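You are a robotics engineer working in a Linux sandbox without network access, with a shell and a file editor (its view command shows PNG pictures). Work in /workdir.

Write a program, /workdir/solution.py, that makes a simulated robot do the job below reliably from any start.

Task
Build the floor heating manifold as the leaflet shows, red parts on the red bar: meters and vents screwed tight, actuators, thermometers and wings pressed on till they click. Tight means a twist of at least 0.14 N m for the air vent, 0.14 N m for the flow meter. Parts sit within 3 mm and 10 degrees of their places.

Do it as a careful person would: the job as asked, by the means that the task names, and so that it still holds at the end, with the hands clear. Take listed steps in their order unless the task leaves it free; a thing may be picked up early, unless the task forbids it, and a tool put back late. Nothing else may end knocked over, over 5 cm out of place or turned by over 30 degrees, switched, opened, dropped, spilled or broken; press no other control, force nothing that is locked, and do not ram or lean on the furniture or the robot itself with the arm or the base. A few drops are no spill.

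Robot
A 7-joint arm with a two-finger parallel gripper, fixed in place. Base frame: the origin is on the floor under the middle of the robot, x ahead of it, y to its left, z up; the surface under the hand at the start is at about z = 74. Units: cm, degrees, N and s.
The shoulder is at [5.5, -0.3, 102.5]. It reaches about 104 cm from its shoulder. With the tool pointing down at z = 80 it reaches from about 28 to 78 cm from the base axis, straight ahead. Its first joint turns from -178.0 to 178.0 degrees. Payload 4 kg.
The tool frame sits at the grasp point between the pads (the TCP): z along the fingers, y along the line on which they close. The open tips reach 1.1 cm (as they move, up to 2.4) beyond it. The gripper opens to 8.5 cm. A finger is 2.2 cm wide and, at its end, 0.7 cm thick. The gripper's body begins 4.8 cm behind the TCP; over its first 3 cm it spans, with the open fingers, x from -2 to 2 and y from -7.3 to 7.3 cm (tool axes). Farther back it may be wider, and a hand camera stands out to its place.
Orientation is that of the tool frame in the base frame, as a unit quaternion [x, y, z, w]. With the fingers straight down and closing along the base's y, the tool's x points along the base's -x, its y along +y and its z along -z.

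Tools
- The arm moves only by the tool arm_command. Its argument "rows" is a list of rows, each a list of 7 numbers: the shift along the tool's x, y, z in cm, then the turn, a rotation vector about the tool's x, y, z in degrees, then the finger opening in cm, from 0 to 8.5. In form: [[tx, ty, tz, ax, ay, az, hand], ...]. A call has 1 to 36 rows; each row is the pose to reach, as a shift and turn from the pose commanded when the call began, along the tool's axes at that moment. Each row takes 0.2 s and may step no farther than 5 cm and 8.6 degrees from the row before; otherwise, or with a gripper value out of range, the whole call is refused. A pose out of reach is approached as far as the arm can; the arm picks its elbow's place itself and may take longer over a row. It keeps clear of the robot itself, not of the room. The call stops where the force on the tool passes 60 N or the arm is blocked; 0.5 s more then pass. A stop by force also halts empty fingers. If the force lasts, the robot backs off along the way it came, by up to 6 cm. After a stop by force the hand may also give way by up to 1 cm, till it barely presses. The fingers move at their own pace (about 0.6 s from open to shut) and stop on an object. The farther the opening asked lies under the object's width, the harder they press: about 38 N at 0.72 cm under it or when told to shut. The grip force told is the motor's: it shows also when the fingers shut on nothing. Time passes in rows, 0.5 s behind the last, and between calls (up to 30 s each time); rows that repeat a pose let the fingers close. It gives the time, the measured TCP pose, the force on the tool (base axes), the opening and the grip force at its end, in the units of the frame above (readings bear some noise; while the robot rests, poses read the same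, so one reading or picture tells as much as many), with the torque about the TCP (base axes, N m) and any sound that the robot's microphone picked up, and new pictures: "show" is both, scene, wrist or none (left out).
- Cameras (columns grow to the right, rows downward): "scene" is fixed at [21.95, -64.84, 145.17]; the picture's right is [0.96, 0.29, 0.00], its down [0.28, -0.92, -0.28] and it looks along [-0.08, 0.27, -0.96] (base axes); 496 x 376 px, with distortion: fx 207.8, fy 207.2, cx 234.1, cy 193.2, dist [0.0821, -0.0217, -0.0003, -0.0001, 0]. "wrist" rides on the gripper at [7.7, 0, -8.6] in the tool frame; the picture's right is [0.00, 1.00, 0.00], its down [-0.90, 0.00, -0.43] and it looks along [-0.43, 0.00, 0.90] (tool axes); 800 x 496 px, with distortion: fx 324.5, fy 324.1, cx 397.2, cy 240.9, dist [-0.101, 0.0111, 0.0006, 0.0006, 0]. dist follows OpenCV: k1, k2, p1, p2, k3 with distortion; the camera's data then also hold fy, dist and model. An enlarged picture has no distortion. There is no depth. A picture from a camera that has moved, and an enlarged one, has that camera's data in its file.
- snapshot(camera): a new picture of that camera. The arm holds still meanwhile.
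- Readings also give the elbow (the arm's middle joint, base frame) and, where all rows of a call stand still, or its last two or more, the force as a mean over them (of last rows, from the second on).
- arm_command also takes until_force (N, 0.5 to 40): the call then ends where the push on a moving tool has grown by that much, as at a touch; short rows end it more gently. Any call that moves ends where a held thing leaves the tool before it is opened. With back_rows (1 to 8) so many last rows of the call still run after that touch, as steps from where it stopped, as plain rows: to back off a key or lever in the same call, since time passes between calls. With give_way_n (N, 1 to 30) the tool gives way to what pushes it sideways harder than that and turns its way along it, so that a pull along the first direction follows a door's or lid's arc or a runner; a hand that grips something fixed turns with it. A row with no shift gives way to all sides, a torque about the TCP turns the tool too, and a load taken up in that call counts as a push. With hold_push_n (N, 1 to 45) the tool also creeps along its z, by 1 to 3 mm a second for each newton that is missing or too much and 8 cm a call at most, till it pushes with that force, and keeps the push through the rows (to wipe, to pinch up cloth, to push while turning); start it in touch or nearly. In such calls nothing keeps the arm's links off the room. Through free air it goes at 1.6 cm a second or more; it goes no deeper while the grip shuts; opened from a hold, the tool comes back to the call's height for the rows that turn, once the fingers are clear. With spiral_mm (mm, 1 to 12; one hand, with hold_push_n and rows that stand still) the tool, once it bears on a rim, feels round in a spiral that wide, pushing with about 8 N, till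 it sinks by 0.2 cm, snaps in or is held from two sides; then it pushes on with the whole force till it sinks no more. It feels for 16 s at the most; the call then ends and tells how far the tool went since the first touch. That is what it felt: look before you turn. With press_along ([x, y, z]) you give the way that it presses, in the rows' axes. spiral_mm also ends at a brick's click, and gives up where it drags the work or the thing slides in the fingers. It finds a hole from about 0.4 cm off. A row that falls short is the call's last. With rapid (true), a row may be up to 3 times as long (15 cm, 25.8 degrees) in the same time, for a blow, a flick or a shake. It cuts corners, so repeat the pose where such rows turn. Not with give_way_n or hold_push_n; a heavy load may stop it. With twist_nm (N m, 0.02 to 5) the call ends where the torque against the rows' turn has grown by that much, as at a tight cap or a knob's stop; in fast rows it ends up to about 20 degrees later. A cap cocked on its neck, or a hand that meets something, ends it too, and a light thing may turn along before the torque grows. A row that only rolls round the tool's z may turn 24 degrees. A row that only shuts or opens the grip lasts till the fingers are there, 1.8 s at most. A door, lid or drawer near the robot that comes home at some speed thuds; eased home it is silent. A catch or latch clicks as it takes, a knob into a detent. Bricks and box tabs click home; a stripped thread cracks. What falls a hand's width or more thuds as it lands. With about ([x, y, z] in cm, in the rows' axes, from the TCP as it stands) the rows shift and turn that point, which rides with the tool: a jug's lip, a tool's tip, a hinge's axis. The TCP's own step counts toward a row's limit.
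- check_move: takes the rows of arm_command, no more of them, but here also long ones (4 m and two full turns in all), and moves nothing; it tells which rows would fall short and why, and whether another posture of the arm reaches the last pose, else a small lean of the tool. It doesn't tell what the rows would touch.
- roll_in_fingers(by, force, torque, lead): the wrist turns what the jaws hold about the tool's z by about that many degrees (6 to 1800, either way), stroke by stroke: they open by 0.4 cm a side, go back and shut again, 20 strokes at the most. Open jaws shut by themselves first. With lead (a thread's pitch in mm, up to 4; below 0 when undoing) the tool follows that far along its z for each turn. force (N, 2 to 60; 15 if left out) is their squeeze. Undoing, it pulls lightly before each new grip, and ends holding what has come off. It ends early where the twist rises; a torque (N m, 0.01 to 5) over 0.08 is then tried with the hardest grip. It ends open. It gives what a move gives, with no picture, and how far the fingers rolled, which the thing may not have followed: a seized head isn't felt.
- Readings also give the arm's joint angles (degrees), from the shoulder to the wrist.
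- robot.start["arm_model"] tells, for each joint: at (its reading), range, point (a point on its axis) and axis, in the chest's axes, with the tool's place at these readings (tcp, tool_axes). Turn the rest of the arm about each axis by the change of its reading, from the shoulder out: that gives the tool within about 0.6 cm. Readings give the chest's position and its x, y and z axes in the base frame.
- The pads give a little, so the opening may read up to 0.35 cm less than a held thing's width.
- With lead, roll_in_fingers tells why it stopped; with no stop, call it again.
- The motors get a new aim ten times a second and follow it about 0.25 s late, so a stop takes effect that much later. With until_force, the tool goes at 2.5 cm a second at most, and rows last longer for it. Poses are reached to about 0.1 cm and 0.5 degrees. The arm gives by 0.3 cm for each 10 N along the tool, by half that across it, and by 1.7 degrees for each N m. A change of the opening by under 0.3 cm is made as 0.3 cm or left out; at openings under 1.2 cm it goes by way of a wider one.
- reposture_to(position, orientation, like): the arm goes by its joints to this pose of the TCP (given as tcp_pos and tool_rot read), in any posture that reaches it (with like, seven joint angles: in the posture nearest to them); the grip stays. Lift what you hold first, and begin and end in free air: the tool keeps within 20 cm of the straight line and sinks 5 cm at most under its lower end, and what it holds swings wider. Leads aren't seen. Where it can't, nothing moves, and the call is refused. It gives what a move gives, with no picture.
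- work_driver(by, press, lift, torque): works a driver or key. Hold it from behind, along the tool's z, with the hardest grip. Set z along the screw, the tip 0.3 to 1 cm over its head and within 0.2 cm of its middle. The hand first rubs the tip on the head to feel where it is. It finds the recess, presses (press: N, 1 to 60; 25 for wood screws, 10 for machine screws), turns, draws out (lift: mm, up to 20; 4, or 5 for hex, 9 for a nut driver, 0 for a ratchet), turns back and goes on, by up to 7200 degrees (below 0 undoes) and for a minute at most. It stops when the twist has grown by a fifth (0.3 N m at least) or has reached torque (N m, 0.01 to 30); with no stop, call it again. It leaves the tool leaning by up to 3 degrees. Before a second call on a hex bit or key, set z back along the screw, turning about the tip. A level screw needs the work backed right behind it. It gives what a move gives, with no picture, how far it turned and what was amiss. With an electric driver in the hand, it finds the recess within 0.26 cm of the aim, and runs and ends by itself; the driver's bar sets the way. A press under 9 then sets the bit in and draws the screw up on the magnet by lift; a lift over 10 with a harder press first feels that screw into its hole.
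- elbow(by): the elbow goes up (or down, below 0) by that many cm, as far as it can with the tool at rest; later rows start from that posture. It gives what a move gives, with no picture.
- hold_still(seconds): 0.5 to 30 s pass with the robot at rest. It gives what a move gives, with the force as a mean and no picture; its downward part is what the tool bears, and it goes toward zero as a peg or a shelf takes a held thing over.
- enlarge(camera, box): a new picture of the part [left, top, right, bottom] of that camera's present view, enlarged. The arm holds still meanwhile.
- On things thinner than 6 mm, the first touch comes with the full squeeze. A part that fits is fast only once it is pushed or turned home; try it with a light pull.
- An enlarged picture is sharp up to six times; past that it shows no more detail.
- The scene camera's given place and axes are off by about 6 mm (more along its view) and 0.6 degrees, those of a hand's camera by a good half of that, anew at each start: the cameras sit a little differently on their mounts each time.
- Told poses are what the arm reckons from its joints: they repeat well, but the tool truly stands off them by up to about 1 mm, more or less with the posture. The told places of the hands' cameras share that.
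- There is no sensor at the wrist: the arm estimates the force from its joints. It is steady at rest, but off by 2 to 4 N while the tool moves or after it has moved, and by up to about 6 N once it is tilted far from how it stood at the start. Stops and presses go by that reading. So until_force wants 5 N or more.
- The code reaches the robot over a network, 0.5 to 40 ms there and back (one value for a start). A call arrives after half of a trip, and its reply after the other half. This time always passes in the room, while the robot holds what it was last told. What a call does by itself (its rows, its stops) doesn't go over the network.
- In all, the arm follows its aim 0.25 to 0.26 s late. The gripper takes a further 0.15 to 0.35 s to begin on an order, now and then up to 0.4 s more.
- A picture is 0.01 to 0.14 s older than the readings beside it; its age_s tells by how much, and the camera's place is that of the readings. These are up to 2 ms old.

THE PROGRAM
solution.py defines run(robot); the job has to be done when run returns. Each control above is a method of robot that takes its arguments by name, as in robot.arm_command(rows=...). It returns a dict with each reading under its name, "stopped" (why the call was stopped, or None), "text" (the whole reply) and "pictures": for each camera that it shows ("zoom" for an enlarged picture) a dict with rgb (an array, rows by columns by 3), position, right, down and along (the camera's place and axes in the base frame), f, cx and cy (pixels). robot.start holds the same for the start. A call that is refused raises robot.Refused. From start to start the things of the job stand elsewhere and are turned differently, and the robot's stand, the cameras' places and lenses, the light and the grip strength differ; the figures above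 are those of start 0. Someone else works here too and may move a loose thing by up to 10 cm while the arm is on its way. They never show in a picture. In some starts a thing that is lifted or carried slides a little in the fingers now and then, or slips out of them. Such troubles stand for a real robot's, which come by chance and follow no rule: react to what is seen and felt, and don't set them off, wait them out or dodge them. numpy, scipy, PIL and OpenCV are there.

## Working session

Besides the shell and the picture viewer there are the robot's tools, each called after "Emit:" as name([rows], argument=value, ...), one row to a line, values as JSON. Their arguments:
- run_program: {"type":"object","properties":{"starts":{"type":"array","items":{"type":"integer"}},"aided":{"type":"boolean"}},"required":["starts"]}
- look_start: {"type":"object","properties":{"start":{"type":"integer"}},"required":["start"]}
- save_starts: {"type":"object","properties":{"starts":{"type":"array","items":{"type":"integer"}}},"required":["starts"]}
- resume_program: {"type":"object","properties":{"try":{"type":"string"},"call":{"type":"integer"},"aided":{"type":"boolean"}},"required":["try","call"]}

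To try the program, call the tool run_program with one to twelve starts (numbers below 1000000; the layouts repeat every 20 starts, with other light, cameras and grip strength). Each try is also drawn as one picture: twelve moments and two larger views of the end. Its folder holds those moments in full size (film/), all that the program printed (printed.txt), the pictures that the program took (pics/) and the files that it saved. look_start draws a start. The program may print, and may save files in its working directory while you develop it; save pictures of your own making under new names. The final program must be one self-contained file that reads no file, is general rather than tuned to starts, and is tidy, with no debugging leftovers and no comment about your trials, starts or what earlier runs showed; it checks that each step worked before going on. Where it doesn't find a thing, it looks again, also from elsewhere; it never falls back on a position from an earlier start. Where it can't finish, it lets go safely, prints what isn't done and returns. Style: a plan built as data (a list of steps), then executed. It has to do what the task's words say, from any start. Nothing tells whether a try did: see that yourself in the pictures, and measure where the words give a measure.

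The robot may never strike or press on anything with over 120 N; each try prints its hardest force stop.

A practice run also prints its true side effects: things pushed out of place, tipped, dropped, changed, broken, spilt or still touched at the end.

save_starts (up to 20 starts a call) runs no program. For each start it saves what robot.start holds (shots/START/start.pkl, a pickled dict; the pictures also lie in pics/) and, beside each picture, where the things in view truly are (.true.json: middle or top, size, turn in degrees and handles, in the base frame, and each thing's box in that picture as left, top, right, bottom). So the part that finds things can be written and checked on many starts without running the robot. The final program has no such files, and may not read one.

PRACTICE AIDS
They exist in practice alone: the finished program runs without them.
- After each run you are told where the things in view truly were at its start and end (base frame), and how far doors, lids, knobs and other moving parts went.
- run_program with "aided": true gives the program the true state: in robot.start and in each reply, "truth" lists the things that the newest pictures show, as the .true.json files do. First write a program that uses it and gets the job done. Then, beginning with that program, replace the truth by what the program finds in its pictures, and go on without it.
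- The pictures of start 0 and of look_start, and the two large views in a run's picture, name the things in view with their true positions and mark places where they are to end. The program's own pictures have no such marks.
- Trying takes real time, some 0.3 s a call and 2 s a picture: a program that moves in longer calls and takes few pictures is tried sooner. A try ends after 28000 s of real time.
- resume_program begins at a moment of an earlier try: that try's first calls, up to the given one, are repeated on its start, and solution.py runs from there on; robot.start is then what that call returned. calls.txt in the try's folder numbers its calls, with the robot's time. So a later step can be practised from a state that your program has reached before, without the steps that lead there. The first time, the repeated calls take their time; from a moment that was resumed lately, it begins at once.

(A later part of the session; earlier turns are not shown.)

```bash
cd /workdir; sed -n 420,480p dev/src/60_fitter.py; cat dev/src/40_kin.py dev/hooks.py
```

```text
        if arm.lower(raised(step.seat(self.room.manifold) @ step.hand, 0.5), 0.3, 7) > 0.3:
            raise Trouble("the fingers met something on the way to the part")
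        for stroke in range(26):
            height = max(0.5 - 0.1 * self.LEAD * stroke * step.sweep / 180, 0)
            self.go_over(step, step.hand @ turn(UP, -step.sweep), height)
            stopped = arm.call("roll_in_fingers", by=2 * step.sweep, force=20, torque=self.TORQUE,
                               lead=self.LEAD)
            if stopped:
                return "twist" in stopped
        return False

    def press(self, step):
        """Presses on the part with the fingertips; returns whether that brought it home."""
        arm, kind = self.arm, step.kind
        self.go_over(step, step.hand, kind.length + 2)
        arm.set_fingers(step.tips[0])
        hand = step.hand.copy()
        hand[2, 3] = step.tips[1] + tip_reach(step.tips[0])
        top = step.seat(self.room.manifold) @ hand
        arm.lower(top, 1.2)
        left = arm.push(45) - top[2, 3]
        arm.rise(5)
        arm.set_fingers(kind.grip.width + RELEASE)
        return arm.clicked or left < 0.1

    def let_go(self):
        """Puts down what the hand still holds, and lifts the hand."""
        arm = self.arm
        if arm.load:
            with suppress(Trouble):
                arm.set_fingers(0)
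                self.put_aside()
        with suppress(Trouble):
            if arm.load and arm.gap >= 0.3:
                arm.lower(raised(arm.aim, self.room.table - arm.aim[2, 3]), 1.0)
                self.release()
        arm.load = None
        with suppress(Trouble):
            arm.rise(HOVER)
            arm.set_fingers(max(arm.opening, 5))

    def put_aside(self):
        """Sets the held part down, as it hangs, on a free spot."""
        arm, part = self.arm, self.arm.held
        grasp = Grasp(inverse(arm.load.pose), arm.gap, arm.gap + RELEASE, 0)
        planner = Planner(arm.kinematics, self.room, part)
        if move := planner.cheapest(planner.set_downs(grasp, over_origin(part)), planner.without):
            self.set_down(move)


def run(robot):
    steps = leaflet_steps()
    fitter, done = Fitter(robot, steps), 0
    try:
        fitter.scout.get_bearings()
        for step in steps:
            fitter.carry_out(step)
            done += 1
    except Trouble as trouble:
        print(f"Stopped: {trouble}. Not done:", "; ".join(map(str, steps[done:])))
    fitter.let_go()
# ---------------------------------------------------------------------------------------------
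# Arm kinematics
# ---------------------------------------------------------------------------------------------

class Kinematics:
    """The arm's model. The elbow stays straight up, unless the robot's mast stops the first joint."""
    LEFT_STOP = 92.0

    def __init__(self, start):
        model = start["arm_model"]
        chest = make_pose(np.array(start["chest axes"]).T, start["chest position"])
        self.zero = np.array(model["at"])
        self.limits = np.array(model["range"], float)
        self.limits[3, 0], self.limits[4], self.limits[5, 0] = 12, (-140, 140), 0
        self.points = apply(chest, model["point"])
        self.axes = unit(np.array(model["axis"]) @ chest[:3, :3].T)
        axes = Rotation.from_matrix(np.array(model["tool_axes"]).T).as_matrix()
        self.tool = chest @ make_pose(axes, model["tcp"])
        tool, points, _ = self.forward(np.zeros(7))
        self.shoulder = np.r_[points[0, 0, :2], points[0, 1, 2]]
        self.upper, self.fore, self.hand = np.diff([*points[0, [1, 3, 5], 2], tool[0, 2, 3]])

    def forward(self, joints):
        """Tool poses, and the points and axes of the joints."""
        joints = np.atleast_2d(joints)
        pose = np.tile(np.eye(4), (len(joints), 1, 1))
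        points, axes = np.zeros((2, len(joints), 7, 3))
        for j, (point, axis) in enumerate(zip(self.points, self.axes)):
            points[:, j] = pose[:, :3, :3] @ point + pose[:, :3, 3]
            axes[:, j] = pose[:, :3, :3] @ axis
            link = turn(axis, joints[:, j] - self.zero[j])
            link[:, :3, 3] = point - link[:, :3, :3] @ point
            pose = pose @ link
        return pose @ self.tool, points, axes

    def polish(self, poses, joints, rounds=8):
        """Joint angles near these that reach the poses, and their margins to the limits."""
        joints = np.array(np.atleast_2d(joints), float)
        for _ in range(rounds):
            joints[:, 0] = np.minimum(joints[:, 0], self.LEFT_STOP)
            stopped = joints[:, 0] == self.LEFT_STOP
            tool, points, axes = self.forward(joints)
            miss = np.hstack([(poses[..., :3, 3] - tool[:, :3, 3]) / 30,
                              np.cross(tool[:, :3, :3], poses[..., :3, :3], axis=-2).sum(-1) / 2])
            jac = np.concatenate([np.cross(axes, tool[:, None, :3, 3] - points) / 30, axes], 2)
            jac[stopped, 0] = jac[~stopped, 2] = 0
            step = np.linalg.solve(jac @ jac.transpose(0, 2, 1) + 3e-4 * np.eye(7), jac @ miss[..., None])
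            joints += np.degrees(np.clip(step[..., 0], -0.5, 0.5))
        margin = np.minimum(joints - self.limits[:, 0], self.limits[:, 1] - joints)
        return joints, np.where(np.abs(miss).max(1) < 4e-3, margin.min(1), -99.0)

    def solve(self, poses):
        """The joint angles for each pose, and their margins."""
        wrist = poses[:, :3, 3] - self.hand * poses[:, :3, 2] - self.shoulder
        out, span = np.hypot(wrist[:, 0], wrist[:, 1]), np.linalg.norm(wrist, axis=1)
        bend = np.arccos(np.clip((span ** 2 - self.upper ** 2 - self.fore ** 2)
                                 / (2 * self.upper * self.fore), -0.99, 0.99))
        joints = np.zeros((len(poses), 7))
        joints[:, 0] = heading(wrist)
        joints[:, 1] = np.degrees(np.arctan2(out, wrist[:, 2]) - np.arctan2(
            self.fore * np.sin(bend), self.upper + self.fore * np.cos(bend)))
        joints[:, 3] = np.degrees(bend)
        _, _, axes = self.forward(joints)
        along, across = -axes[:, 4], axes[:, 5]
        ahead = np.cross(across, along)
        z = poses[:, :3, 2]
        joints[:, 4] = -np.degrees(np.arctan2((z * across).sum(1), (z * ahead).sum(1)))
        joints[:, 5] = angle_between(z, along)
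        tool = self.forward(joints)[0]
        joints[:, 6] = -heading((poses[:, None, :3, 0] @ tool[:, :3, :3])[:, 0])
        return self.polish(poses, joints, 10)

    def headroom(self, joints, relief):
        """How far the wrist and the forearm are above the things under them."""
        points = self.forward(joints)[1]
        arm = points[:, 5:6] + np.linspace(0, 1, 5)[:, None] * (points[:, 3:4] - points[:, 5:6])
        return (arm[..., 2] - relief.top(arm, 7.0)).min(1) - 7

    def postures(self, poses, relief, rise=0.0, sweep=0.0):
        """The joint angles for each pose, with their costs; infinite for those that cannot be used.

        The tool must also be able to rise from there, and to roll by `sweep` either way.
        """
        joints, margins = self.solve(poses)
        if rise:
            higher, room = self.polish(raised(poses, rise), joints)
            margins = np.minimum(margins, room) - 99 * (np.abs(higher - joints).max(1) > 35)
        margins = np.minimum(margins, self.limits[6, 1] - np.abs(joints[:, 6]) - sweep)
        usable = (margins > 4) & (self.headroom(joints, relief) > 0.5)
        costs = (3 * ramp(margins, 20, 4) + 2 * ramp(joints[:, 5], 25, 5)
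                 + ((joints[:, [2, 4, 6]] / [30, 90, 160]) ** 2).sum(1))
        return joints, np.where(usable, costs, np.inf)




# ======== dev hooks ========
import sys, time, pickle, traceback, os
np.set_printoptions(precision=2, suppress=True, linewidth=250)
DEV = dict(n=0, truth=[], t=0)
def LOG(*a):
    import resource; m = resource.getrusage(0).ru_maxrss // 1000
    if m > DEV.get('rss', 0) + 25: DEV['rss'] = m; a = (*a, 'RSS', m)
    print('%4d %4.0f' % (DEV['n'], DEV['t']), *a, file=DEV['f'], flush=True)
class Spy:
    def __init__(s, r): s.r, s.start, s.Refused = r, r.start, r.Refused
    def __getattr__(s, name):
        def f(**k):
            try: out = getattr(s.r, name)(**k)
            except s.r.Refused as e:
                LOG('REFUSED', name, str(e)[:150], {a: np.round(b, 1) for a, b in k.items() if a != 'rows'}); raise
            if DEV['t'] > DEV.get('limit', 3500): raise TimeoutError('dev limit')
            DEV['n'] += 1; DEV['t'] = out.get('time_s', DEV['t'])
            if out.get('truth'): DEV['truth'] = out['truth']
            if name != 'enlarge':
                extra = [l[:70] for l in out['text'].split('\n') if not l.startswith(('joint', 'elbow', 'chest', 'tool_rot', 'time_s', 'tcp_pos', 'ft_', 'finger_gap', 'grasp_force', 'mean', 'truth'))]
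                opts = {a: b for a, b in k.items() if a not in ('rows', 'position', 'orientation', 'like')}
                LOG('  .', name[:4], *opts.items(), out['tcp_pos'], 'F', out['ft_force'], 'Tz', out['ft_torque'][2], 'g', out['finger_gap'], 'j', np.round(out['joint angles']).astype(int)[[2, 4, 5, 6]], *extra)
            return out
        return f
def versus(b, name):
    T = [t for t in DEV['truth'] if t['name'].split()[-1] == name.split()[-1]]
    c = b.centre if name != 'manifold' else apply(b.pose, [-2.5, 0, 4.1])
    t = min(T, key=lambda t: np.linalg.norm(t['centre'] - c), default=None)
    return '' if t is None else 'err %s tilt %.0f/%s yaw %.0f/%s' % (c - t['centre'], b.tilt, t['tilt'], heading(b.pose[:3, 0]), t['yaw'])
def wrapm(cls, name, before=None, after=None):
    f = getattr(cls, name)
    def g(self, *a, **k):
        if before: before(self, *a, **k)
        try: r = f(self, *a, **k)
        except Trouble as e:
            if not hasattr(e, 'seen'): LOG('TROUBLE in', name, ':', e); e.seen = 1
            raise
        if after: after(self, r, *a, **k)
        return r
    setattr(cls, name, g)
_fit = fit
def fit(views, bodies, others=(), *a, **k):
    p0 = bodies[0].pose; s = _fit(views, bodies, others, *a, **k); DEV['fits'] = (DEV.get('fits', []) + [round(s, 2)])[-30:]
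    DEV['last'] = (views, bodies, others); return s
def shot(tag, bodies=None):
    views, B, others = DEV['last']; v = views[0]; im = v.rgb[..., ::-1].copy()
    for p in Outline(v, bodies or B, [], 0.2, 0.2).pixels: cv2.circle(im, tuple((p * 8).round().astype(int).tolist()), 10, (0, 255, 0), -1, cv2.LINE_AA, 3)
    cv2.imwrite('d%04d_%s.jpg' % (DEV['n'], tag), im, [1, 80])
    pickle.dump(dict(jpg=cv2.imencode('.jpg', v.rgb, [1, 95])[1], told=v.told, eye=(v.eye.mount, v.eye.tint), f=v.focal, mid=v.middle, tool=v.fingers.pose, gap=DEV['arm'].gap, truth=DEV['truth'], before=DEV.get('before'), room=roomstate(DEV['arm'].room)), open('d%04d_%s.pkl' % (DEV['n'], tag), 'wb'))
def roomstate(r):
    return dict(table=r.table, manifold=r.manifold.pose, leaflet=r.leaflet.pose, trays={c: t.pose for c, t in r.trays.items()}, rag=r.rag.astype(np.float32), loose=[(p.kind.name, p.pose) for p in r.loose], mounted=[(p.kind.name, p.pose) for p in r.mounted])
def reset(s, *a, **k): DEV['fits'] = []
def pre(part): DEV['fits'] = []; DEV['before'] = (part.kind.name, part.pose)
sg = lambda T: int(angle_between(T[:3, 2], -UP) * np.sign(T[2, 0]))
wrapm(Scout, 'calibrate', after=lambda s, r, *a: LOG('CAL table %.2f' % s.room.table, untwist(s.arm.eye.mount), versus(s.room.manifold, 'manifold')))
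wrapm(Scout, 'survey', after=lambda s, r, c, *a, **k: _survey(s, c, a) or LOG('SURVEY', c, a, len(s.room.loose), [(p.kind.name.split()[-1][:4], *p.centre[:2].round().astype(int).tolist(), round(p.tilt)) for p in s.room.loose if np.linalg.norm(p.centre - c) < 32]))
wrapm(Scout, 'confirm', lambda s, p: pre(p), lambda s, r, p: (LOG('CONFIRM', r, DEV['fits'], 'moved', p.centre - apply(DEV['before'][1], p.shape.centre), versus(p, p.kind.name)), shot('confirm')))
def _load(tag):
    def f(s, r):
        L = s.arm.load; b = s.arm.held; seen = s.load_seen[1]
        LOG(tag, DEV['fits'][-12:], 'moved', L.centre - apply(DEV['before'][1], L.shape.centre), untwist(L.pose @ inverse(DEV['before'][1]))[3:], 'bias', apply(seen, L.shape.centre) - L.centre, versus(b, L.kind.name)); shot(tag.lower(), [Body(L.shape, s.arm.tool @ seen)])
    return f
wrapm(Scout, 'check_load', lambda s: pre(s.arm.load), _load('LOAD'))
wrapm(Scout, 'note_load', lambda s: pre(s.arm.load), _load('NOTE'))
wrapm(Scout, 'measure_manifold', lambda s, *a: (reset(s), DEV.update(before=('manifold', s.room.manifold.pose))), lambda s, r, *a: (LOG('MANIFOLD', r, DEV['fits'], 'moved', untwist(inverse(DEV['before'][1]) @ s.room.manifold.pose)[[0, 1, 5]], versus(s.room.manifold, 'manifold')), shot('man')))
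def _seat(s, r, st, views, least):
    b = st.part if r is None else Body(st.part.shape, st.seat(s.room.manifold) @ r)
    LOG('SEAT', r if r is None else (r[:3, 3], round(b.tilt)), len(views), 'best', max(DEV['fits']), DEV['fits'][0], versus(b, st.kind.name)); shot('seat', [b])
wrapm(Scout, 'fit_on_seat', reset, _seat)
wrapm(Scout, 'find_manifold_again', after=lambda s, r: LOG('REFOUND', versus(s.room.manifold, 'manifold')))
wrapm(Fitter, 'plan', after=lambda s, m, st: m and LOG('PLAN', m.part.kind.name, m.part.centre, 'tilt %.0f' % m.part.tilt, '->', m.goal[:3, 3], 'tilt %.0f' % angle_between(m.goal[:3, 2], UP), 'cost %.1f w %.1f o %.1f' % (m.cost, m.grasp.width, m.grasp.opening), 'lean', sg(m.part.pose @ m.grasp.pose), sg(m.goal @ m.grasp.pose)))
wrapm(Fitter, 'carry_out', lambda s, st: LOG('STEP', st), lambda s, r, st: LOG('DONE', st))
for _n in ('advance', 'make_fast', 'seat_load', 'put_aside'): wrapm(Fitter, _n)
wrapm(Arm, 'travel')
_init = Arm.__init__
def _arm(s, *a): _init(s, *a); DEV['arm'] = s
Arm.__init__ = _arm
_run = run
def run(robot):
    DEV['f'] = open('log.txt', 'w'); t0 = time.process_time()
    try: _run(Spy(robot))
    except Exception: LOG('CRASH', traceback.format_exc()); print('CRASH', traceback.format_exc()[-300:])
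    import resource; LOG('END cpu %.0f rss %d' % (time.process_time() - t0, resource.getrusage(0).ru_maxrss / 1000))
_carry_out = Fitter.carry_out
def _co(s, st):
    try: _carry_out(s, st)
    except Trouble as e: LOG('FAILED', st, e); print('FAILED', st, e)
Fitter.carry_out = _co

_look_round = Scout.look_round
def _lr(s, *a):
    DEV['views'] = v = _look_round(s, *a); DEV['room0'] = roomstate(s.room); return v
Scout.look_round = _lr
def _survey(s, c, a):
    if len(a) < 2 and DEV.get('saved', 0) < 40:
        DEV['saved'] = DEV.get('saved', 0) + 1
        pickle.dump(dict(views=[dict(jpg=cv2.imencode('.jpg', v.rgb, [1, 95])[1], told=v.told, eye=(v.eye.mount, v.eye.tint), f=v.focal, mid=v.middle, tool=v.fingers.pose, gap=s.arm.gap) for v in DEV['views']], truth=DEV['truth'], room=DEV['room0'], after=roomstate(s.room), centre=c, half=a[0]), open('d%04d_survey.pkl' % DEV['n'], 'wb'))
    st = DEV['step'] if 'step' in DEV else None
    if st: LOG('  TRUE', [(t['centre'], t['tilt']) for t in DEV['truth'] if t['name'].split()[-1] == st.kind.name.split()[-1]])
wrapm(Fitter, 'carry_out', lambda s, st: DEV.update(step=st))
import random
_call = Arm.call
def _forced(s, control, aim=None, **k):
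    if s.load is None: DEV['phase'] = None
    elif DEV.get('phase') is None:
        R = DEV.setdefault('rng', random.Random(int(s.robot.start['pictures']['wrist']['f'] * 1000)))
        DEV['phase'] = R.choice(['rise', 'repo', 'repo', 'repo', 'repo', 'hover', 'lower']) if R.random() < DEV.get('drop', 0) else 'none'; DEV['seen'] = []
    if s.load is not None and DEV['phase'] != 'none':
        ph, seen = DEV['phase'], DEV['seen']; seen.append(control); after = 'reposture_to' in seen
        if (ph in ('rise', 'repo') and control == 'reposture_to') or (ph == 'hover' and after and seen[-2:] == ['arm_command'] * 2) or (ph == 'lower' and k.get('until_force') == 6):
            if ph == 'repo':
                j = np.array(s.reply['joint angles']); j = j + DEV['rng'].random() * (k['like'] - j); T = s.kinematics.forward(j)[0][0]
                _call(s, control, T, position=T[:3, 3].tolist(), orientation=Rotation.from_matrix(T[:3, :3]).as_quat().tolist(), like=j.tolist())
            LOG('FORCED', ph, s.held.centre); DEV['phase'] = 'none'
            s.robot.arm_command(rows=[[0, 0, 0, 0, 0, 0, min(s.gap + 1.5, 8.5)]] * 3)
            return _call(s, 'arm_command', s.aim, rows=[[0, 0, 0, 0, 0, 0, 0]] * 2)
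    return _call(s, control, aim, **k)
Arm.call = _forced
```

```bash
cd /workdir; cat dev/src/45_relief.py
```

```text
# ---------------------------------------------------------------------------------------------
# Free space and grasps. The hand always comes and leaves straight from above.
# ---------------------------------------------------------------------------------------------

class Relief:
    """The heights of the things on a floor, as seen from above."""
    STEP = 0.125

    def __init__(self, points, floor):
        self.corner = points[:, :2].min(0) - 10
        cells = ((points[:, :2] - self.corner) / self.STEP).astype(int)
        self.heights = np.full((cells.max(0) + 84) // 4 * 4, floor, np.float32)
        np.maximum.at(self.heights, tuple(cells.T), points[:, 2].astype(np.float32))
        self.widened = {}

    def top(self, points, margin):
        """The highest thing within the margin of each point's plumb line."""
        pool = 1 if margin < 1 else 4
        if margin not in self.widened:
            pooled = self.heights.reshape(len(self.heights) // pool, pool, -1, pool).max((1, 3))
            self.widened[margin] = cv2.dilate(pooled, disc(round(margin / self.STEP / pool)))
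        heights = self.widened[margin]
        i, j = (np.clip((points[..., k] - self.corner[k]) / (self.STEP * pool), 0, size - 1).astype(np.int32)
                for k, size in enumerate(heights.shape))
        return heights[i, j]

    def headroom(self, poses, points, margin):
        """For each pose: how far these points of the hand could still sink."""
        room = np.zeros(len(poses))
        for start in range(0, len(poses), 200):
            placed = apply(poses[start:start + 200], points)
            room[start:start + 200] = (placed[..., 2] - self.top(placed, margin)).min(1)
        return room

    def grade(self, poses, width, opening):
        """How freely the hand fits at each pose: from 0 (not at all) to 4."""
        grades, alive = np.zeros(len(poses), int), np.arange(len(poses))
        pads, links, body = hand_points(opening)
        closing = shift((tip_reach(width) - tip_reach(opening)) * UP)
        for margins in CLEARANCES:
            for points, (beside, below) in zip((apply(closing, pads), links, body), margins):
                alive = alive[self.headroom(poses[alive], points, beside) > below]
            grades[alive] += 1
        return grades


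SPARES = ((1.6, 0.0), (0.8, 0.3))
CLEARANCES = (((0.0, -0.12), (0.125, 0.0), (0.5, 0.3)),
              ((0.125, -0.06), (0.25, 0.2), (1.0, 0.6)),
              ((0.25, -0.06), (0.5, 0.5), (1.5, 1.0)),
              ((0.5, -0.06), (1.0, 1.0), (2.5, 2.0)))


@lru_cache(maxsize=64)
def hand_points(opening):
    """Points on the pads, on the links and on the body of the hand, in the tool frame."""
    return [np.vstack([piece.skin(step) for piece in pieces])
            for pieces, step in zip((*finger_pieces(opening), HAND_BODY), (0.45, 1.0, 1.8))]


def surface(bodies):
    return np.vstack([apply(body.pose, body.shape.skin) for body in bodies])


@dataclass(eq=False)
class Grasp:
    """The tool's pose in a part's frame, the part's width there, and the opening to come with."""
    pose: np.ndarray
    width: float
    opening: float
    cost: float


def pad_hold(poses, width, contacts):
    """How well the pads cover the points of contact, for tool poses in the part's frame."""
    x, _, z = np.moveaxis(apply(inverse(poses), contacts), -1, 0)
    inset = np.minimum(1.1 - np.abs(x), tip_reach(width) - z)
    return np.minimum(inset.max(1), 0.6) + 0.3 * np.clip(inset / 0.3, 0, 1).mean(1)


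def make_grasps(frames, width, contacts, slides):
    """Grasps about frames whose origin lies between the pads, with their costs.

    A slide tells how far the pads' middle lies beside that origin, and their tips beyond it.
    """
    slides = shift([[offset, 0, depth - tip_reach(width)] for offset, depth in slides])
    poses = (frames.reshape(-1, 1, 4, 4) @ slides).reshape(-1, 4, 4)
    holds = np.min([pad_hold(poses, width, side) for side in contacts], 0)
    costs = 8 * (0.9 - holds) + 25 * np.maximum(0.55 - holds, 0)
    return [Grasp(pose, width, min(width + spare, 8.5), cost + extra)
            for pose, cost in zip(poses[holds > 0.2], costs[holds > 0.2]) for spare, extra in SPARES]


def contact_lines(grip):
    """Points that the pads must cover: along the axis of a round part, else on its two sides."""
    axis = np.linspace(grip.low, grip.high, 9)[:, None] * UP
    sides = [0 * UP] if grip.azimuth is None else [level(grip.azimuth + side) for side in (90, -90)]
    return np.array([axis + grip.width / 2 * side for side in sides])


def top_grasps(kind):
    """Grasps along the part's axis, by which it can be mounted."""
    grip = kind.grip
    frames = turn(UP, np.arange(0, 360, 10 if kind.round else 180)) @ shift(kind.tip * UP) @ FLIP
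    slides = [(0, -rise) for rise in (0, 0.3, 0.55) if kind.tip + rise < grip.high - 0.25]
    return make_grasps(frames, grip.width, contact_lines(grip), slides)


def side_grasps(part, pitches):
    """Grasps across the part's axis, with the hand pitched against that axis by these angles."""
    grip = part.kind.side_grip or part.kind.grip
    contacts = contact_lines(grip)
    azimuths = heading(part.pose[2, :3]) + np.array([0, 180, 12, -12, 192, 168])
    if part.kind.round:
        azimuths = np.arange(0, 360, 30) if part.tilt < 20 else azimuths
        slides = product((0, 0.5, -0.5), (0.3, 0.6))
    else:
        fitting = azimuths[np.abs(wrap(azimuths - grip.azimuth, 180)) < 14]
        azimuths = fitting[:2] if len(fitting) else grip.azimuth + np.array([0, 180])
        slides = [(side * (1.1 - depth), depth) for side in (0, 1, -1) for depth in np.geomspace(0.14, 0.6, 8)]
    anchors = contacts[contacts[:, 4].dot(part.pose[2, :3]).argmin(), [4, 2, 6] if grip.high - grip.low > 1 else [4]]
    frames = (shift(anchors)[:, None, None] @ turn(UP, azimuths)[:, None] @ turn(EY, pitches) @ FLIP).reshape(-1, 4, 4)
    frames = frames[angle_between((part.pose @ frames)[:, :3, 2], -UP) < 68]
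    middles = apply(inverse(frames), contacts.mean((0, 1))[None])[:, 0]
    return make_grasps(frames @ shift(middles * EY), grip.width, contacts, slides)


def pinches(part, leans):
    """Grasps on any two facing sides of a part, however it lies.

    The hand leans as listed: by an angle, and to a side that is counted from outward.
    """
    cell, grasps = 0.15, []
    points, outward = apply(part.pose, part.shape.skin) - part.centre, heading(part.centre)
    for (lean, side), yaw in product(leans, range(0, 180, 12)):
        frame = hand_down(outward + side, lean) @ turn(UP, yaw)
        x, y, z = (points @ frame[:3, :3]).T
        corner = np.array([x.min() - 0.6, z.min() - 0.6])
        cells = ((np.c_[x, z] - corner) / cell).astype(int)
        sides = np.full((2, *cells.max(0) + 5), -9.0)
        for face, sign in zip(sides, (1, -1)):
            np.maximum.at(face, tuple(cells.T), sign * y)
        swept = np.maximum.accumulate(sides, 2)
        faces = maximum_filter(swept, (1, 15, 1))
        facing = np.maximum.accumulate(maximum_filter(sides[0], 5) + sides[1], 1)
        facing = np.minimum(maximum_filter(facing, (11, 1)), maximum_filter(swept, (1, 11, 1)).sum(0))
        width = faces.sum(0)
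        slack = [np.clip(width - np.roll(facing, by, 1), 0, 0.4) for by in (2, 4)]
        firm = (slack[0] < 0.1) & (width > 0.4) & (width < 7.4)
        for i, k in np.argwhere(firm & (np.cumsum(firm, 1) <= 5)):
            if i % 3 == 0:
                across, depth = corner + cell * np.array([i + 0.5, k + 1])
                middle, size = (faces[0, i, k] - faces[1, i, k]) / 2, round(width[i, k] * 5) / 5
                pose = (inverse(part.pose) @ shift(part.centre) @ frame
                        @ shift([across, middle, depth - tip_reach(size)]))
                cost = 20 * slack[0][i, k] + 6 * slack[1][i, k] + 0.6 * abs(across)
                grasps += [Grasp(pose @ half, size, min(size + spare, 8.5), cost + extra)
                           for half in turn(UP, [0, 180]) for spare, extra in SPARES]
    return grasps


def stance(kind, top, tilt):
    """A part's pose over the origin at this tilt, rolled so that its side `top` is up."""
    up = np.sin(np.radians(tilt)) * level(heading(top)) + np.cos(np.radians(tilt)) * UP
    return rested(Part(kind.shape, shift(-kind.shape.centre), kind), up, 0).pose


def over_origin(part):
    """A part's pose, turned as it is, on a floor through the origin."""
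    return raised(shift(-part.centre) @ part.pose, part.centre[2] - foot(part))


def next_tilt(part):
    """The tilt to turn a part to: upright, but onto its side first if it is upside down."""
    return part.kind.lying if part.tilt > 116 else 0


def grade_grasps(relief, poses, grasps):
    """The relief's grades for grasps, each at its own pose."""
    grades = np.zeros(len(grasps), int)
    sizes = np.array([(grasp.width, grasp.opening) for grasp in grasps]).reshape(-1, 2)
    for size in np.unique(sizes, axis=0):
        some = (sizes == size).all(1)
        grades[some] = relief.grade(poses[some], *size)
    return grades


@dataclass(eq=False)
class Move:
    """A grasp, and the pose in which it is to leave the part."""
    part: Part
    grasp: Grasp
    goal: np.ndarray
    cost: float


class Planner:
    """Finds moves for one part among all that stands around it."""
    GRADE_COSTS = np.array([np.inf, 14.0, 4.0, 1.5, 0.0])

    def __init__(self, kinematics, room, part):
        self.kinematics, self.room, self.part = kinematics, room, part
        self.without, self.around = room.relief(without=part), room.relief()

    @staticmethod
    def lean_costs(poses):
        return 10 * np.abs(poses[:, 2, 1]) + (angle_between(poses[:, :3, 2], -UP) / 45) ** 2

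    def tool_costs(self, relief, poses, grasps, sweep=0):
        """What it costs to have the hand at these poses; infinite where it cannot be."""
        grades = grade_grasps(relief, poses, grasps)
        for roll in np.linspace(-sweep, sweep, 6) if sweep else ():
            grades = np.minimum(grades, grade_grasps(relief, poses @ turn(UP, roll), grasps))
        costs = self.GRADE_COSTS[grades] + [grasp.cost for grasp in grasps]
        costs += self.lean_costs(poses)
        order, reach = np.argsort(costs)[:np.isfinite(costs).sum()], np.full(len(poses), np.inf)
        for batch in (order[start:start + 200] for start in range(0, len(order), 200)):
            reach[batch] = self.kinematics.postures(poses[batch], relief, HOVER, sweep)[1]
            if np.isfinite(reach).sum() > 100:
                break
        return costs + reach

    def picks(self, part, relief, grasps):
        """The grasps that are free at this part, cheapest first, with their full costs."""
        if not grasps:
            return []
        poses = part.pose @ np.array([grasp.pose for grasp in grasps])
        costs = self.tool_costs(relief, poses, grasps)
        costs += sum(4 * near(poses, failed, 0.8, 20) for failed in self.room.failed_grips)
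        return [replace(grasps[i], cost=costs[i]) for i in np.argsort(costs) if np.isfinite(costs[i])]

    def mount(self, step):
        """The best move from standing upright to the step's seat, or None."""
        part, seat = self.part, step.seat(self.room.manifold)
        picks = self.picks(part, self.around, top_grasps(part.kind))
        yaws = step.turns or range(0, 360, 15)
        if not step.turns:
            picks = first_of_each(picks, lambda grasp: round(grasp.pose[2, 3], 2))
        moves = [Move(part, grasp, seat @ turn(UP, yaw), 0) for grasp in picks for yaw in yaws]
        return self.cheapest(moves, self.without, step.sweep)

    def cheapest(self, moves, relief, sweep=0):
        """Rates where these moves end; returns the best, or None."""
        if not moves:
            return None
        spare = ROLL_RELEASE if sweep else RELEASE
        grasps = [replace(move.grasp, opening=move.grasp.width + spare) for move in moves]
        poses = np.array([move.goal @ move.grasp.pose for move in moves])
        costs = self.tool_costs(relief, poses, grasps, sweep) + [move.cost for move in moves]
        return replace(moves[costs.argmin()], cost=costs.min()) if np.isfinite(costs.min()) else None

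    def turning_grasps(self, part, tilt):
        """Side grasps with which the part could be brought to this tilt on a bare floor."""
        change = part.tilt - tilt
        pitches = tilt + (np.arange(30, 71, 5) if change > 70 else np.arange(0, 51, 10))
        grasps = side_grasps(part, np.unique(np.r_[pitches, -pitches]))
        bare = Relief(part.shape.skin if not tilt else np.zeros((1, 3)), 0)
        poses = np.array([(stance(part.kind, -grasp.pose[:3, 2], tilt) if tilt else np.eye(4)) @ grasp.pose
                          for grasp in grasps]).reshape(-1, 4, 4)
        costs = 0.5 * self.GRADE_COSTS[grade_grasps(bare, poses, grasps)] + self.lean_costs(poses)
        return [replace(grasp, cost=grasp.cost + cost) for grasp, cost in zip(grasps, costs) if cost < np.inf]

    @cached_property
    def spots(self):
        return self.room.free_spots(self.without, self.part)

    def set_downs(self, grasp, attitude):
        """Moves that leave the part in this attitude, turned any way, where there is room for it."""
        moves = [Move(self.part, grasp, shift(spot) @ turn(UP, yaw) @ attitude, cost)
                 for spot, cost in self.spots for yaw in range(0, 360, 20)]
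        goals = np.array([move.goal for move in moves]).reshape(-1, 4, 4)
        room = self.without.headroom(goals, self.part.shape.skin[::9], 0.5)
        return [move for move, above in zip(moves, room) if above > -0.1]

    def turn_up(self):
        """The best move that sets the part upright (on its side, if upside down), or None."""
        kind, tilt = self.part.kind, next_tilt(self.part)
        picks = self.picks(self.part, self.around, self.turning_grasps(self.part, tilt))
        return self.cheapest([move for grasp in first_of_each(picks, lambda g: round(g.pose[2, 0], 2))[:4]
                              for move in self.set_downs(grasp, stance(kind, -grasp.pose[:3, 2], tilt))],
                             self.without)

    def lay_aside(self):
        """The best move that lays the part, as it lies, where it can be turned up from, or None."""
        part, kind = self.part, self.part.kind
        lying = rested(Part(kind.shape, shift(-part.centre) @ part.pose, kind), nearest_rest(part), 0)
        as_it_is = over_origin(part)
        later = top_grasps(kind) if lying.tilt < 1 else self.turning_grasps(lying, next_tilt(lying))
        poses = lying.pose @ np.array([grasp.pose for grasp in later]).reshape(-1, 4, 4)
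        costs = (self.GRADE_COSTS[grade_grasps(Relief(surface([lying]), 0), poses, later)]
                 + [grasp.cost for grasp in later] + self.lean_costs(poses))
        later = first_of_each([later[i] for i in np.argsort(costs) if costs[i] < np.inf],
                              lambda grasp: round(grasp.pose[2, 0], 2))[:3]
        picks = self.picks(part, self.around, pinches(part, [(0, 0), (12, 0), (24, 0)]))
        if not picks or picks[0].cost > 10:
            more = pinches(part, [*product((15, 32), range(45, 360, 45)), (36, 0)])
            picks = sorted(picks + self.picks(part, self.around, more), key=lambda grasp: grasp.cost)
        for grasp in first_of_each(picks, lambda grasp: grasp.width)[:3] if later else ():
            moves = self.set_downs(grasp, as_it_is)
            landed = np.array([move.goal for move in moves]).reshape(-1, 4, 4) @ inverse(as_it_is) @ lying.pose
            then = np.min([self.tool_costs(self.without, landed @ next_grasp.pose, [next_grasp] * len(moves))
                           for next_grasp in later], 0)
            moves = [replace(move, cost=move.cost + cost) for move, cost in zip(moves, then)]
            if move := self.cheapest(moves, self.without):
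                return move
        return None

    def next_move(self, step):
        """The move that brings the part nearest to its seat, or None."""
        if self.part.tilt < 8 and (move := self.mount(step)):
            return move
        turning = self.turn_up()
        aside = None if turning and turning.cost < 12 else self.lay_aside()
        extras = ((turning, 20), (aside, 26 + 2 * step.moves))
        moves = [replace(move, cost=move.cost + extra) for move, extra in extras if move]
        return min(moves, key=lambda move: move.cost, default=None)


HOVER, RELEASE, ROLL_RELEASE = 6.0, 1.0, 1.3


def first_of_each(items, key):
    firsts = {}
    for item in items:
        firsts.setdefault(key(item), item)
    return list(firsts.values())


class Room:
    """What is known about the things on the table."""

    def __init__(self, table):
        self.table, self.manifold, self.leaflet = table, None, None
        self.trays, self.loose, self.mounted, self.rag = {}, [], [], np.zeros((0, 3))
        self.failed_grips, self.last_seen = [], []

    def solids(self, without=None):
        """The things whose shapes and poses are known."""
        things = [self.manifold, self.leaflet, *self.trays.values(), *self.mounted, *self.loose]
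        return [thing for thing in things if thing is not None and thing is not without]

    def move_manifold(self, pose):
        motion = pose @ inverse(self.manifold.pose)
        for body in (self.manifold, *self.mounted):
            body.pose = motion @ body.pose

    def relief(self, without=None):
        """Everything that the hand has to keep clear of, the robot's own column included."""
        column = ground_grid((0, 0), 13, 0.5, 110).reshape(-1, 3)
        rag = (self.rag[:, None] + ground_grid((0, 0), 0.4, 0.2, 2).reshape(-1, 3)).reshape(-1, 3)
        return Relief(np.vstack([column[np.hypot(*column[:, :2].T) < 13], rag,
                                 *[surface([thing]) for thing in self.solids(without)]]), self.table)

    def free_spots(self, relief, part):
        """A few bare spots within easy reach, best in a tray and near the part, with their costs."""
        corners = np.vstack([apply(thing.pose, thing.shape.hull)[:, :2] for thing in
                             (self.manifold, self.leaflet, *self.trays.values())]).astype(np.float32)
        known = cv2.convexHull(corners)
        spots = ground_grid((0, 0), 70, 0.7, 0).reshape(-1, 3)
        spots = spots[np.abs(np.linalg.norm(spots, axis=1) - 54) < 15]
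        spots[:, 2] = relief.top(spots, 0.125)
        in_tray = np.abs(spots[:, 2] - self.table - TRAY_FLOOR) < 0.1
        free = ((in_tray | (spots[:, 2] < self.table + 0.1)) & (relief.top(spots, 2.0) < spots[:, 2] + 0.1)
                & (relief.top(spots, 4.0) < spots[:, 2] + 1.0))
        free[free] = [cv2.pointPolygonTest(known, tuple(spot[:2]), True) > 3 for spot in spots[free]]
        spots, in_tray = spots[free], in_tray[free]
        costs = 0.05 * np.linalg.norm(spots - part.centre, axis=1) + 3 * ~in_tray + sum(
            0.6 * (relief.top(spots, margin) > spots[:, 2] + height)
            for margin, height in ((2.5, 0.1), (3.0, 0.1), (4.0, 0.1), (7.0, 1.0)))
        chosen = []
        while len(chosen) < 8 and len(spots):
            chosen.append((spots[costs.argmin()], costs.min()))
            apart = np.linalg.norm(spots - chosen[-1][0], axis=1) > 5
            spots, costs = spots[apart], costs[apart]
        return chosen
```

```bash
cd /workdir; cat dev/src/20_things.py dev/src/25_plan.py
```

```text
# ---------------------------------------------------------------------------------------------
# The things of the job and the hand. A part's origin is the middle of its underside, z its axis.
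# ---------------------------------------------------------------------------------------------

def thermometer_shape(colour):
    return Shape([Lathe([(0, 0, STEEL), (0.75, 0, STEEL), (0.75, 1.23, colour), (2, 1.23, colour),
                         (2, 2.67, colour), (1.89, 2.76, colour), (1.72, 2.76, WHITE), (0, 2.76)])])


def wing_shape(colour):
    plate = [(0.8, 0.32), (2.49, 0.9), (2.7, 1.77), (2.5, 2.3), (1.61, 2.3), (0.8, 1.63)]
    hub = Lathe([(0.42, 1.2, colour), (0.42, 0, colour), (0.92, 0, colour), (0.92, 1.58, colour),
                 (0.35, 1.58, STEEL), (0.35, 1.68, STEEL), (0, 1.68)])
    return Shape([hub] + [Prism([(side * x, -0.285, z) for x, z in plate], 0.57 * EY, colour)
                          for side in (1, -1)], 0.15)


def manifold_shape():
    def square(half):
        corners = [(half, half - 0.33), (half - 0.33, half), (0.33 - half, half), (-half, half - 0.33)]
        return corners + [(-a, -b) for a, b in corners]

    def hexagon(radius):
        return [radius * level(angle)[:2] for angle in range(0, 360, 60)]

    pieces = [box((-19, 14), (-8.5, 8.5), (0, BOARD_TOP), WOOD)]
    for y, colour in ((-BAR, RED), (BAR, BLUE)):
        lengths = [(-12.75, 12.42, square(1.6), STEEL), (-8.25, -7.15, square(1.63), colour),
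                   (-18.9, -12.75, hexagon(1.65), BRASS), (12.42, 13.55, hexagon(1.4), BRASS)]
        pieces += [Prism([(start, y + a, 5.19 + b) for a, b in section], (end - start) * EX, shade)
                   for start, end, section, shade in lengths]
        pieces += [box((x - 0.9, x + 0.9), (y - 1.9, y + 1.9), (BOARD_TOP, 3.7), UNSEEN) for x in (-8, 8)]
        pieces += [Lathe([(1.33, 6.8, BRASS), (1.33, 7.68, BRASS), (0.95, PORT_TOP, BRASS),
                          (0.85, 7.66, DARK), (0.85, 6.9, DARK), (0, 6.9)], (x, y))
                   for x in (FIRST_PORT, *MIDDLE_PORTS, END_PORT)]
        pieces.append(Lathe([(1, 6.5, BRASS), (1, 7.15, BRASS), (0.39, 7.15, STEEL),
                             (0.39, 8.05, STEEL), (0.28, 8.2, STEEL), (0, 8.2)], (STEM, y)))
    return Shape(pieces, 0.3)


def tray_shape(holders):
    x, y = TRAY_HALF
    rims = [box(*spans, (0, TRAY_RIM), WOOD) for side in (1, -1)
            for spans in (((side * (x - RIM_WIDTH), side * x), (-y, y)),
                          ((-x, x), (side * (y - RIM_WIDTH), side * y)))]
    rings = [Lathe([(1.5, TRAY_FLOOR, WOOD), (1.5, 1.4, WOOD), (0.87, 1.4, WOOD), (0.87, TRAY_FLOOR)], at)
             for at in holders]
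    return Shape([box((-x, x), (-y, y), (0, TRAY_FLOOR), WOOD)] + rims + rings)


TRAY_HALF, TRAY_FLOOR, TRAY_RIM, RIM_WIDTH = np.array([12.35, 13.35]), 0.6, 1.5, 0.5
HOLDERS = {RED: [(7.5, -8), (7.5, 0), (7.5, 8), (-7.5, -8), (-7.5, 0)],
           BLUE: [(0, -8), (0, 0), (0, 8), (-7.5, 0), (-7.5, 8)]}
TRAY = {colour: tray_shape(holders) for colour, holders in HOLDERS.items()}
LEAFLET = Shape([Prism([(-7, -21.2, 0), (7, -21.2, 0), (7, -21.2, 26.6)], 42.4 * EY, WHITE)], 1.0)
BAR, STEM, FIRST_PORT, MIDDLE_PORTS, END_PORT = 5.0, -16.0, -10.5, (-5.0, 0.0, 5.0), 10.5
BOARD_TOP, PORT_TOP = 1.4, 7.76
MANIFOLD = manifold_shape()
METER = Shape([Lathe([(0, 0, BRASS), (0.745, 0, BRASS), (0.745, 0.88, BRASS), (1.22, 0.88, BRASS),
                      (1.22, 2.24, BRASS), (0.79, 2.24, GLASS), (0.79, 5.86, GLASS),
                      (0.6, 6.1, GLASS), (0, 6.1)])])
RING = Shape([Lathe([(0.845, 0, RED), (1.475, 0, RED), (1.475, 1.2, RED), (0.845, 1.2, RED),
                     (0.845, 0)])], 0.15)
INSERT = Shape([Lathe([(0, 0, BRASS), (0.72, 0, BRASS), (0.72, 0.85, BRASS), (1.135, 0.85, BRASS),
                       (1.135, 2.12, BRASS), (1.035, 2.22, BRASS), (0.24, 2.22, STEEL),
                       (0.24, 2.9, STEEL), (0, 2.9)])], 0.15)
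VENT = Shape([Lathe([(0, 0, BRASS), (0.755, 0, BRASS), (0.755, 0.88, BRASS), (1.2, 0.88, BRASS),
                     (1.575, 1.24, BRASS), (1.6, 4.39, BRASS), (1.285, 4.84, BRASS),
                     (0.485, 4.84, DARK), (0.485, 5.63, DARK), (0, 5.63)])])
ACTUATOR = Shape([Lathe([(0, 1.6, GLASS), (1.5, 1.6, GLASS), (1.5, 0, WHITE), (2, 0, WHITE),
                         (2, 0.6, BLUE), (2, 1.07, WHITE), (2, 4.8, WHITE), (1.75, 5.18, WHITE),
                         (1.06, 5.18, BLUE), (1.06, 5.6, BLUE), (0, 5.6)])])
THERMOMETER = {colour: thermometer_shape(colour) for colour in (RED, BLUE)}
WING = {colour: wing_shape(colour) for colour in (RED, BLUE)}


def tip_reach(gap):
    """How far the fingertips stand beyond the TCP at this opening."""
    return np.sqrt(5.75 ** 2 - (gap / 2 - 0.55) ** 2) - 3.3


def finger_pieces(gap):
    """The pads with their brackets, and the links behind them."""
    face, tip = gap / 2, tip_reach(gap)

    def slab(outline, half):
        return [Prism([(-half, side * y, z) for y, z in outline], 2 * half * EX, UNSEEN)
                for side in (1, -1)]

    def strip(inner, outer, front, back):
        return [(face + inner, tip - front), (face + outer, tip - front),
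                (face + outer, tip - back), (face + inner, tip - back)]

    pads = slab(strip(0, 0.75, 0, 3.9), 1.1) + slab(strip(0.75, 1.3, 0.65, 3.9), 0.8)
    links = slab([(face + 0.1, tip - 3.9), (face + 1.45, tip - 3.9), (face + 2.9, tip - 4.55),
                  (face + 3.15, tip - 5.1), (7.0, -7.3), (7.0, -9.0), (1.0, -9.0)], 1.4)
    links += slab([(face + 0.1, tip - 4.0), (face + 1.35, tip - 4.0), (2.2, -8.5), (0.7, -8.5)], 1.95)
    return pads, links


HAND_BODY = [box((-1.95, 1.95), (-1.9, 1.9), (-9.7, -4.8), UNSEEN),
             Lathe([(0, -9.6, UNSEEN), (3.8, -9.6, UNSEEN), (3.8, -24, UNSEEN), (4.7, -27)]),
             box((3.5, 9.8), (-2.2, 2.2), (-12.5, -8.0), UNSEEN),
             box((-5.5, -3.2), (-1.8, 1.8), (-12.8, -8.3), UNSEEN),
             box((3.5, 8.7), (-4.8, 4.8), (-18.4, -13), UNSEEN)]


@lru_cache(maxsize=32)
def finger_shape(gap):
    pads, links = finger_pieces(gap)
    return Shape(pads + links, 0.4)


# ---------------------------------------------------------------------------------------------
# The parts and the plan
# ---------------------------------------------------------------------------------------------

@dataclass(frozen=True)
class Grip:
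    """A stretch of a part's axis at which the pads can take it, and the part's width there.

    With an azimuth, the pads must close in that direction (0 is along the part's y).
    """
    width: float
    low: float
    high: float
    azimuth: float = None


@dataclass(eq=False)
class Kind:
    """`rests` holds the tilts at which it stays on a flat floor; `tip` where the tips end in a
    grip from above; `colour` is what it is searched by."""
    name: str
    shape: Shape
    colour: int
    rests: tuple
    tip: float
    grip: Grip
    side_grip: Grip = None

    @property
    def length(self):
        return self.shape.hull[:, 2].max()

    @property
    def lying(self):
        """The tilt at which it rests on its side."""
        return min(self.rests, key=lambda tilt: abs(tilt - 90))

    @property
    def round(self):
        return self.grip.azimuth is None


@dataclass(eq=False)
class Part(Body):
    kind: Kind = None


NAMES = {RED: "red", BLUE: "blue"}
FLOW_METER = Kind("flow meter", METER, BRASS, (0, 97), 1.15, Grip(2.44, 0.88, 2.24))
LOCKING_RING = Kind("locking ring", RING, RED, (0, 90), 0.3, Grip(2.95, 0, 1.2))
VALVE_INSERT = Kind("valve insert", INSERT, BRASS, (0, 90), 1.2, Grip(2.27, 0.85, 2.2))
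AIR_VENT = Kind("air vent", VENT, BRASS, (0, 90), 2.6, Grip(3.2, 1.24, 4.39))
VALVE_ACTUATOR = Kind("actuator", ACTUATOR, BLUE, (0, 90, 180), 2.6, Grip(4.0, 0, 4.8))
THERMOMETERS = {colour: Kind(f"{name} thermometer", THERMOMETER[colour], colour, (0, 45, 90, 180), 1.4,
                             Grip(4.0, 1.23, 2.7)) for colour, name in NAMES.items()}
WINGS = {colour: Kind(f"{name} wing", WING[colour], colour, (0, 101, 130), 0.35,
                      Grip(1.84, 0, 1.58, 0), Grip(5.4, 1.6, 1.95, 90)) for colour, name in NAMES.items()}


@dataclass(eq=False)
class Step:
    """A part, the tray that it comes in, its place on the manifold and how it is fixed there.

    Heights of its underside: `entry` where it meets its seat, `home` where it ends. `slack` is
    how far it must slide in to count as entered. `tips` tells with what opening, and at what
    height on the part, the fingertips can press on it; `turns` the ways in which it may point.
    """
    kind: Kind
    tray: int
    place: tuple
    fixing: str
    entry: float
    home: float
    slack: float
    tips: tuple = None
    turns: tuple = None
    part: Part = field(default=None, init=False)
    hand: np.ndarray = field(default=None, init=False)
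    fast: bool = field(default=False, init=False)
    moves: int = field(default=0, init=False)

    @property
    def sweep(self):
        """How far the hand rolls either way while it fixes the part."""
        return 50 if self.fixing == "screw" else 0

    def seat(self, manifold):
        return manifold.pose @ shift([*self.place, self.home])

    def __str__(self):
        return f"{self.kind.name} at {self.place[0]:g} cm on the {'red' if self.place[1] < 0 else 'blue'} bar"


def leaflet_steps():
    bars = ((RED, -BAR), (BLUE, BAR))
    return [
        *(Step(FLOW_METER, RED, (x, -BAR), "screw", PORT_TOP, 6.95, 0.12) for x in MIDDLE_PORTS),
        *(Step(LOCKING_RING, RED, (x, -BAR), "lay", 13.05, 9.19, 1.0, (1.9, 1.2)) for x in MIDDLE_PORTS),
        *(Step(VALVE_INSERT, BLUE, (x, BAR), "push", PORT_TOP, 6.9, 0.12, (0.9, 2.22)) for x in MIDDLE_PORTS),
        *(Step(AIR_VENT, tray, (END_PORT, y), "screw", PORT_TOP, 6.92, 0.12) for tray, y in bars),
        *(Step(VALVE_ACTUATOR, BLUE, (x, BAR), "click", 9.8, 6.85, 2.3, (0, 5.6)) for x in MIDDLE_PORTS),
        *(Step(THERMOMETERS[tray], tray, (FIRST_PORT, y), "click", PORT_TOP, 6.92, 0.05, (0, 2.76), (0,))
          for tray, y in bars),
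        *(Step(WINGS[tray], tray, (STEM, y), "click", 8.2, 7.2, 0.1, (0, 1.88), (0, 180)) for tray, y in bars),
    ]
```

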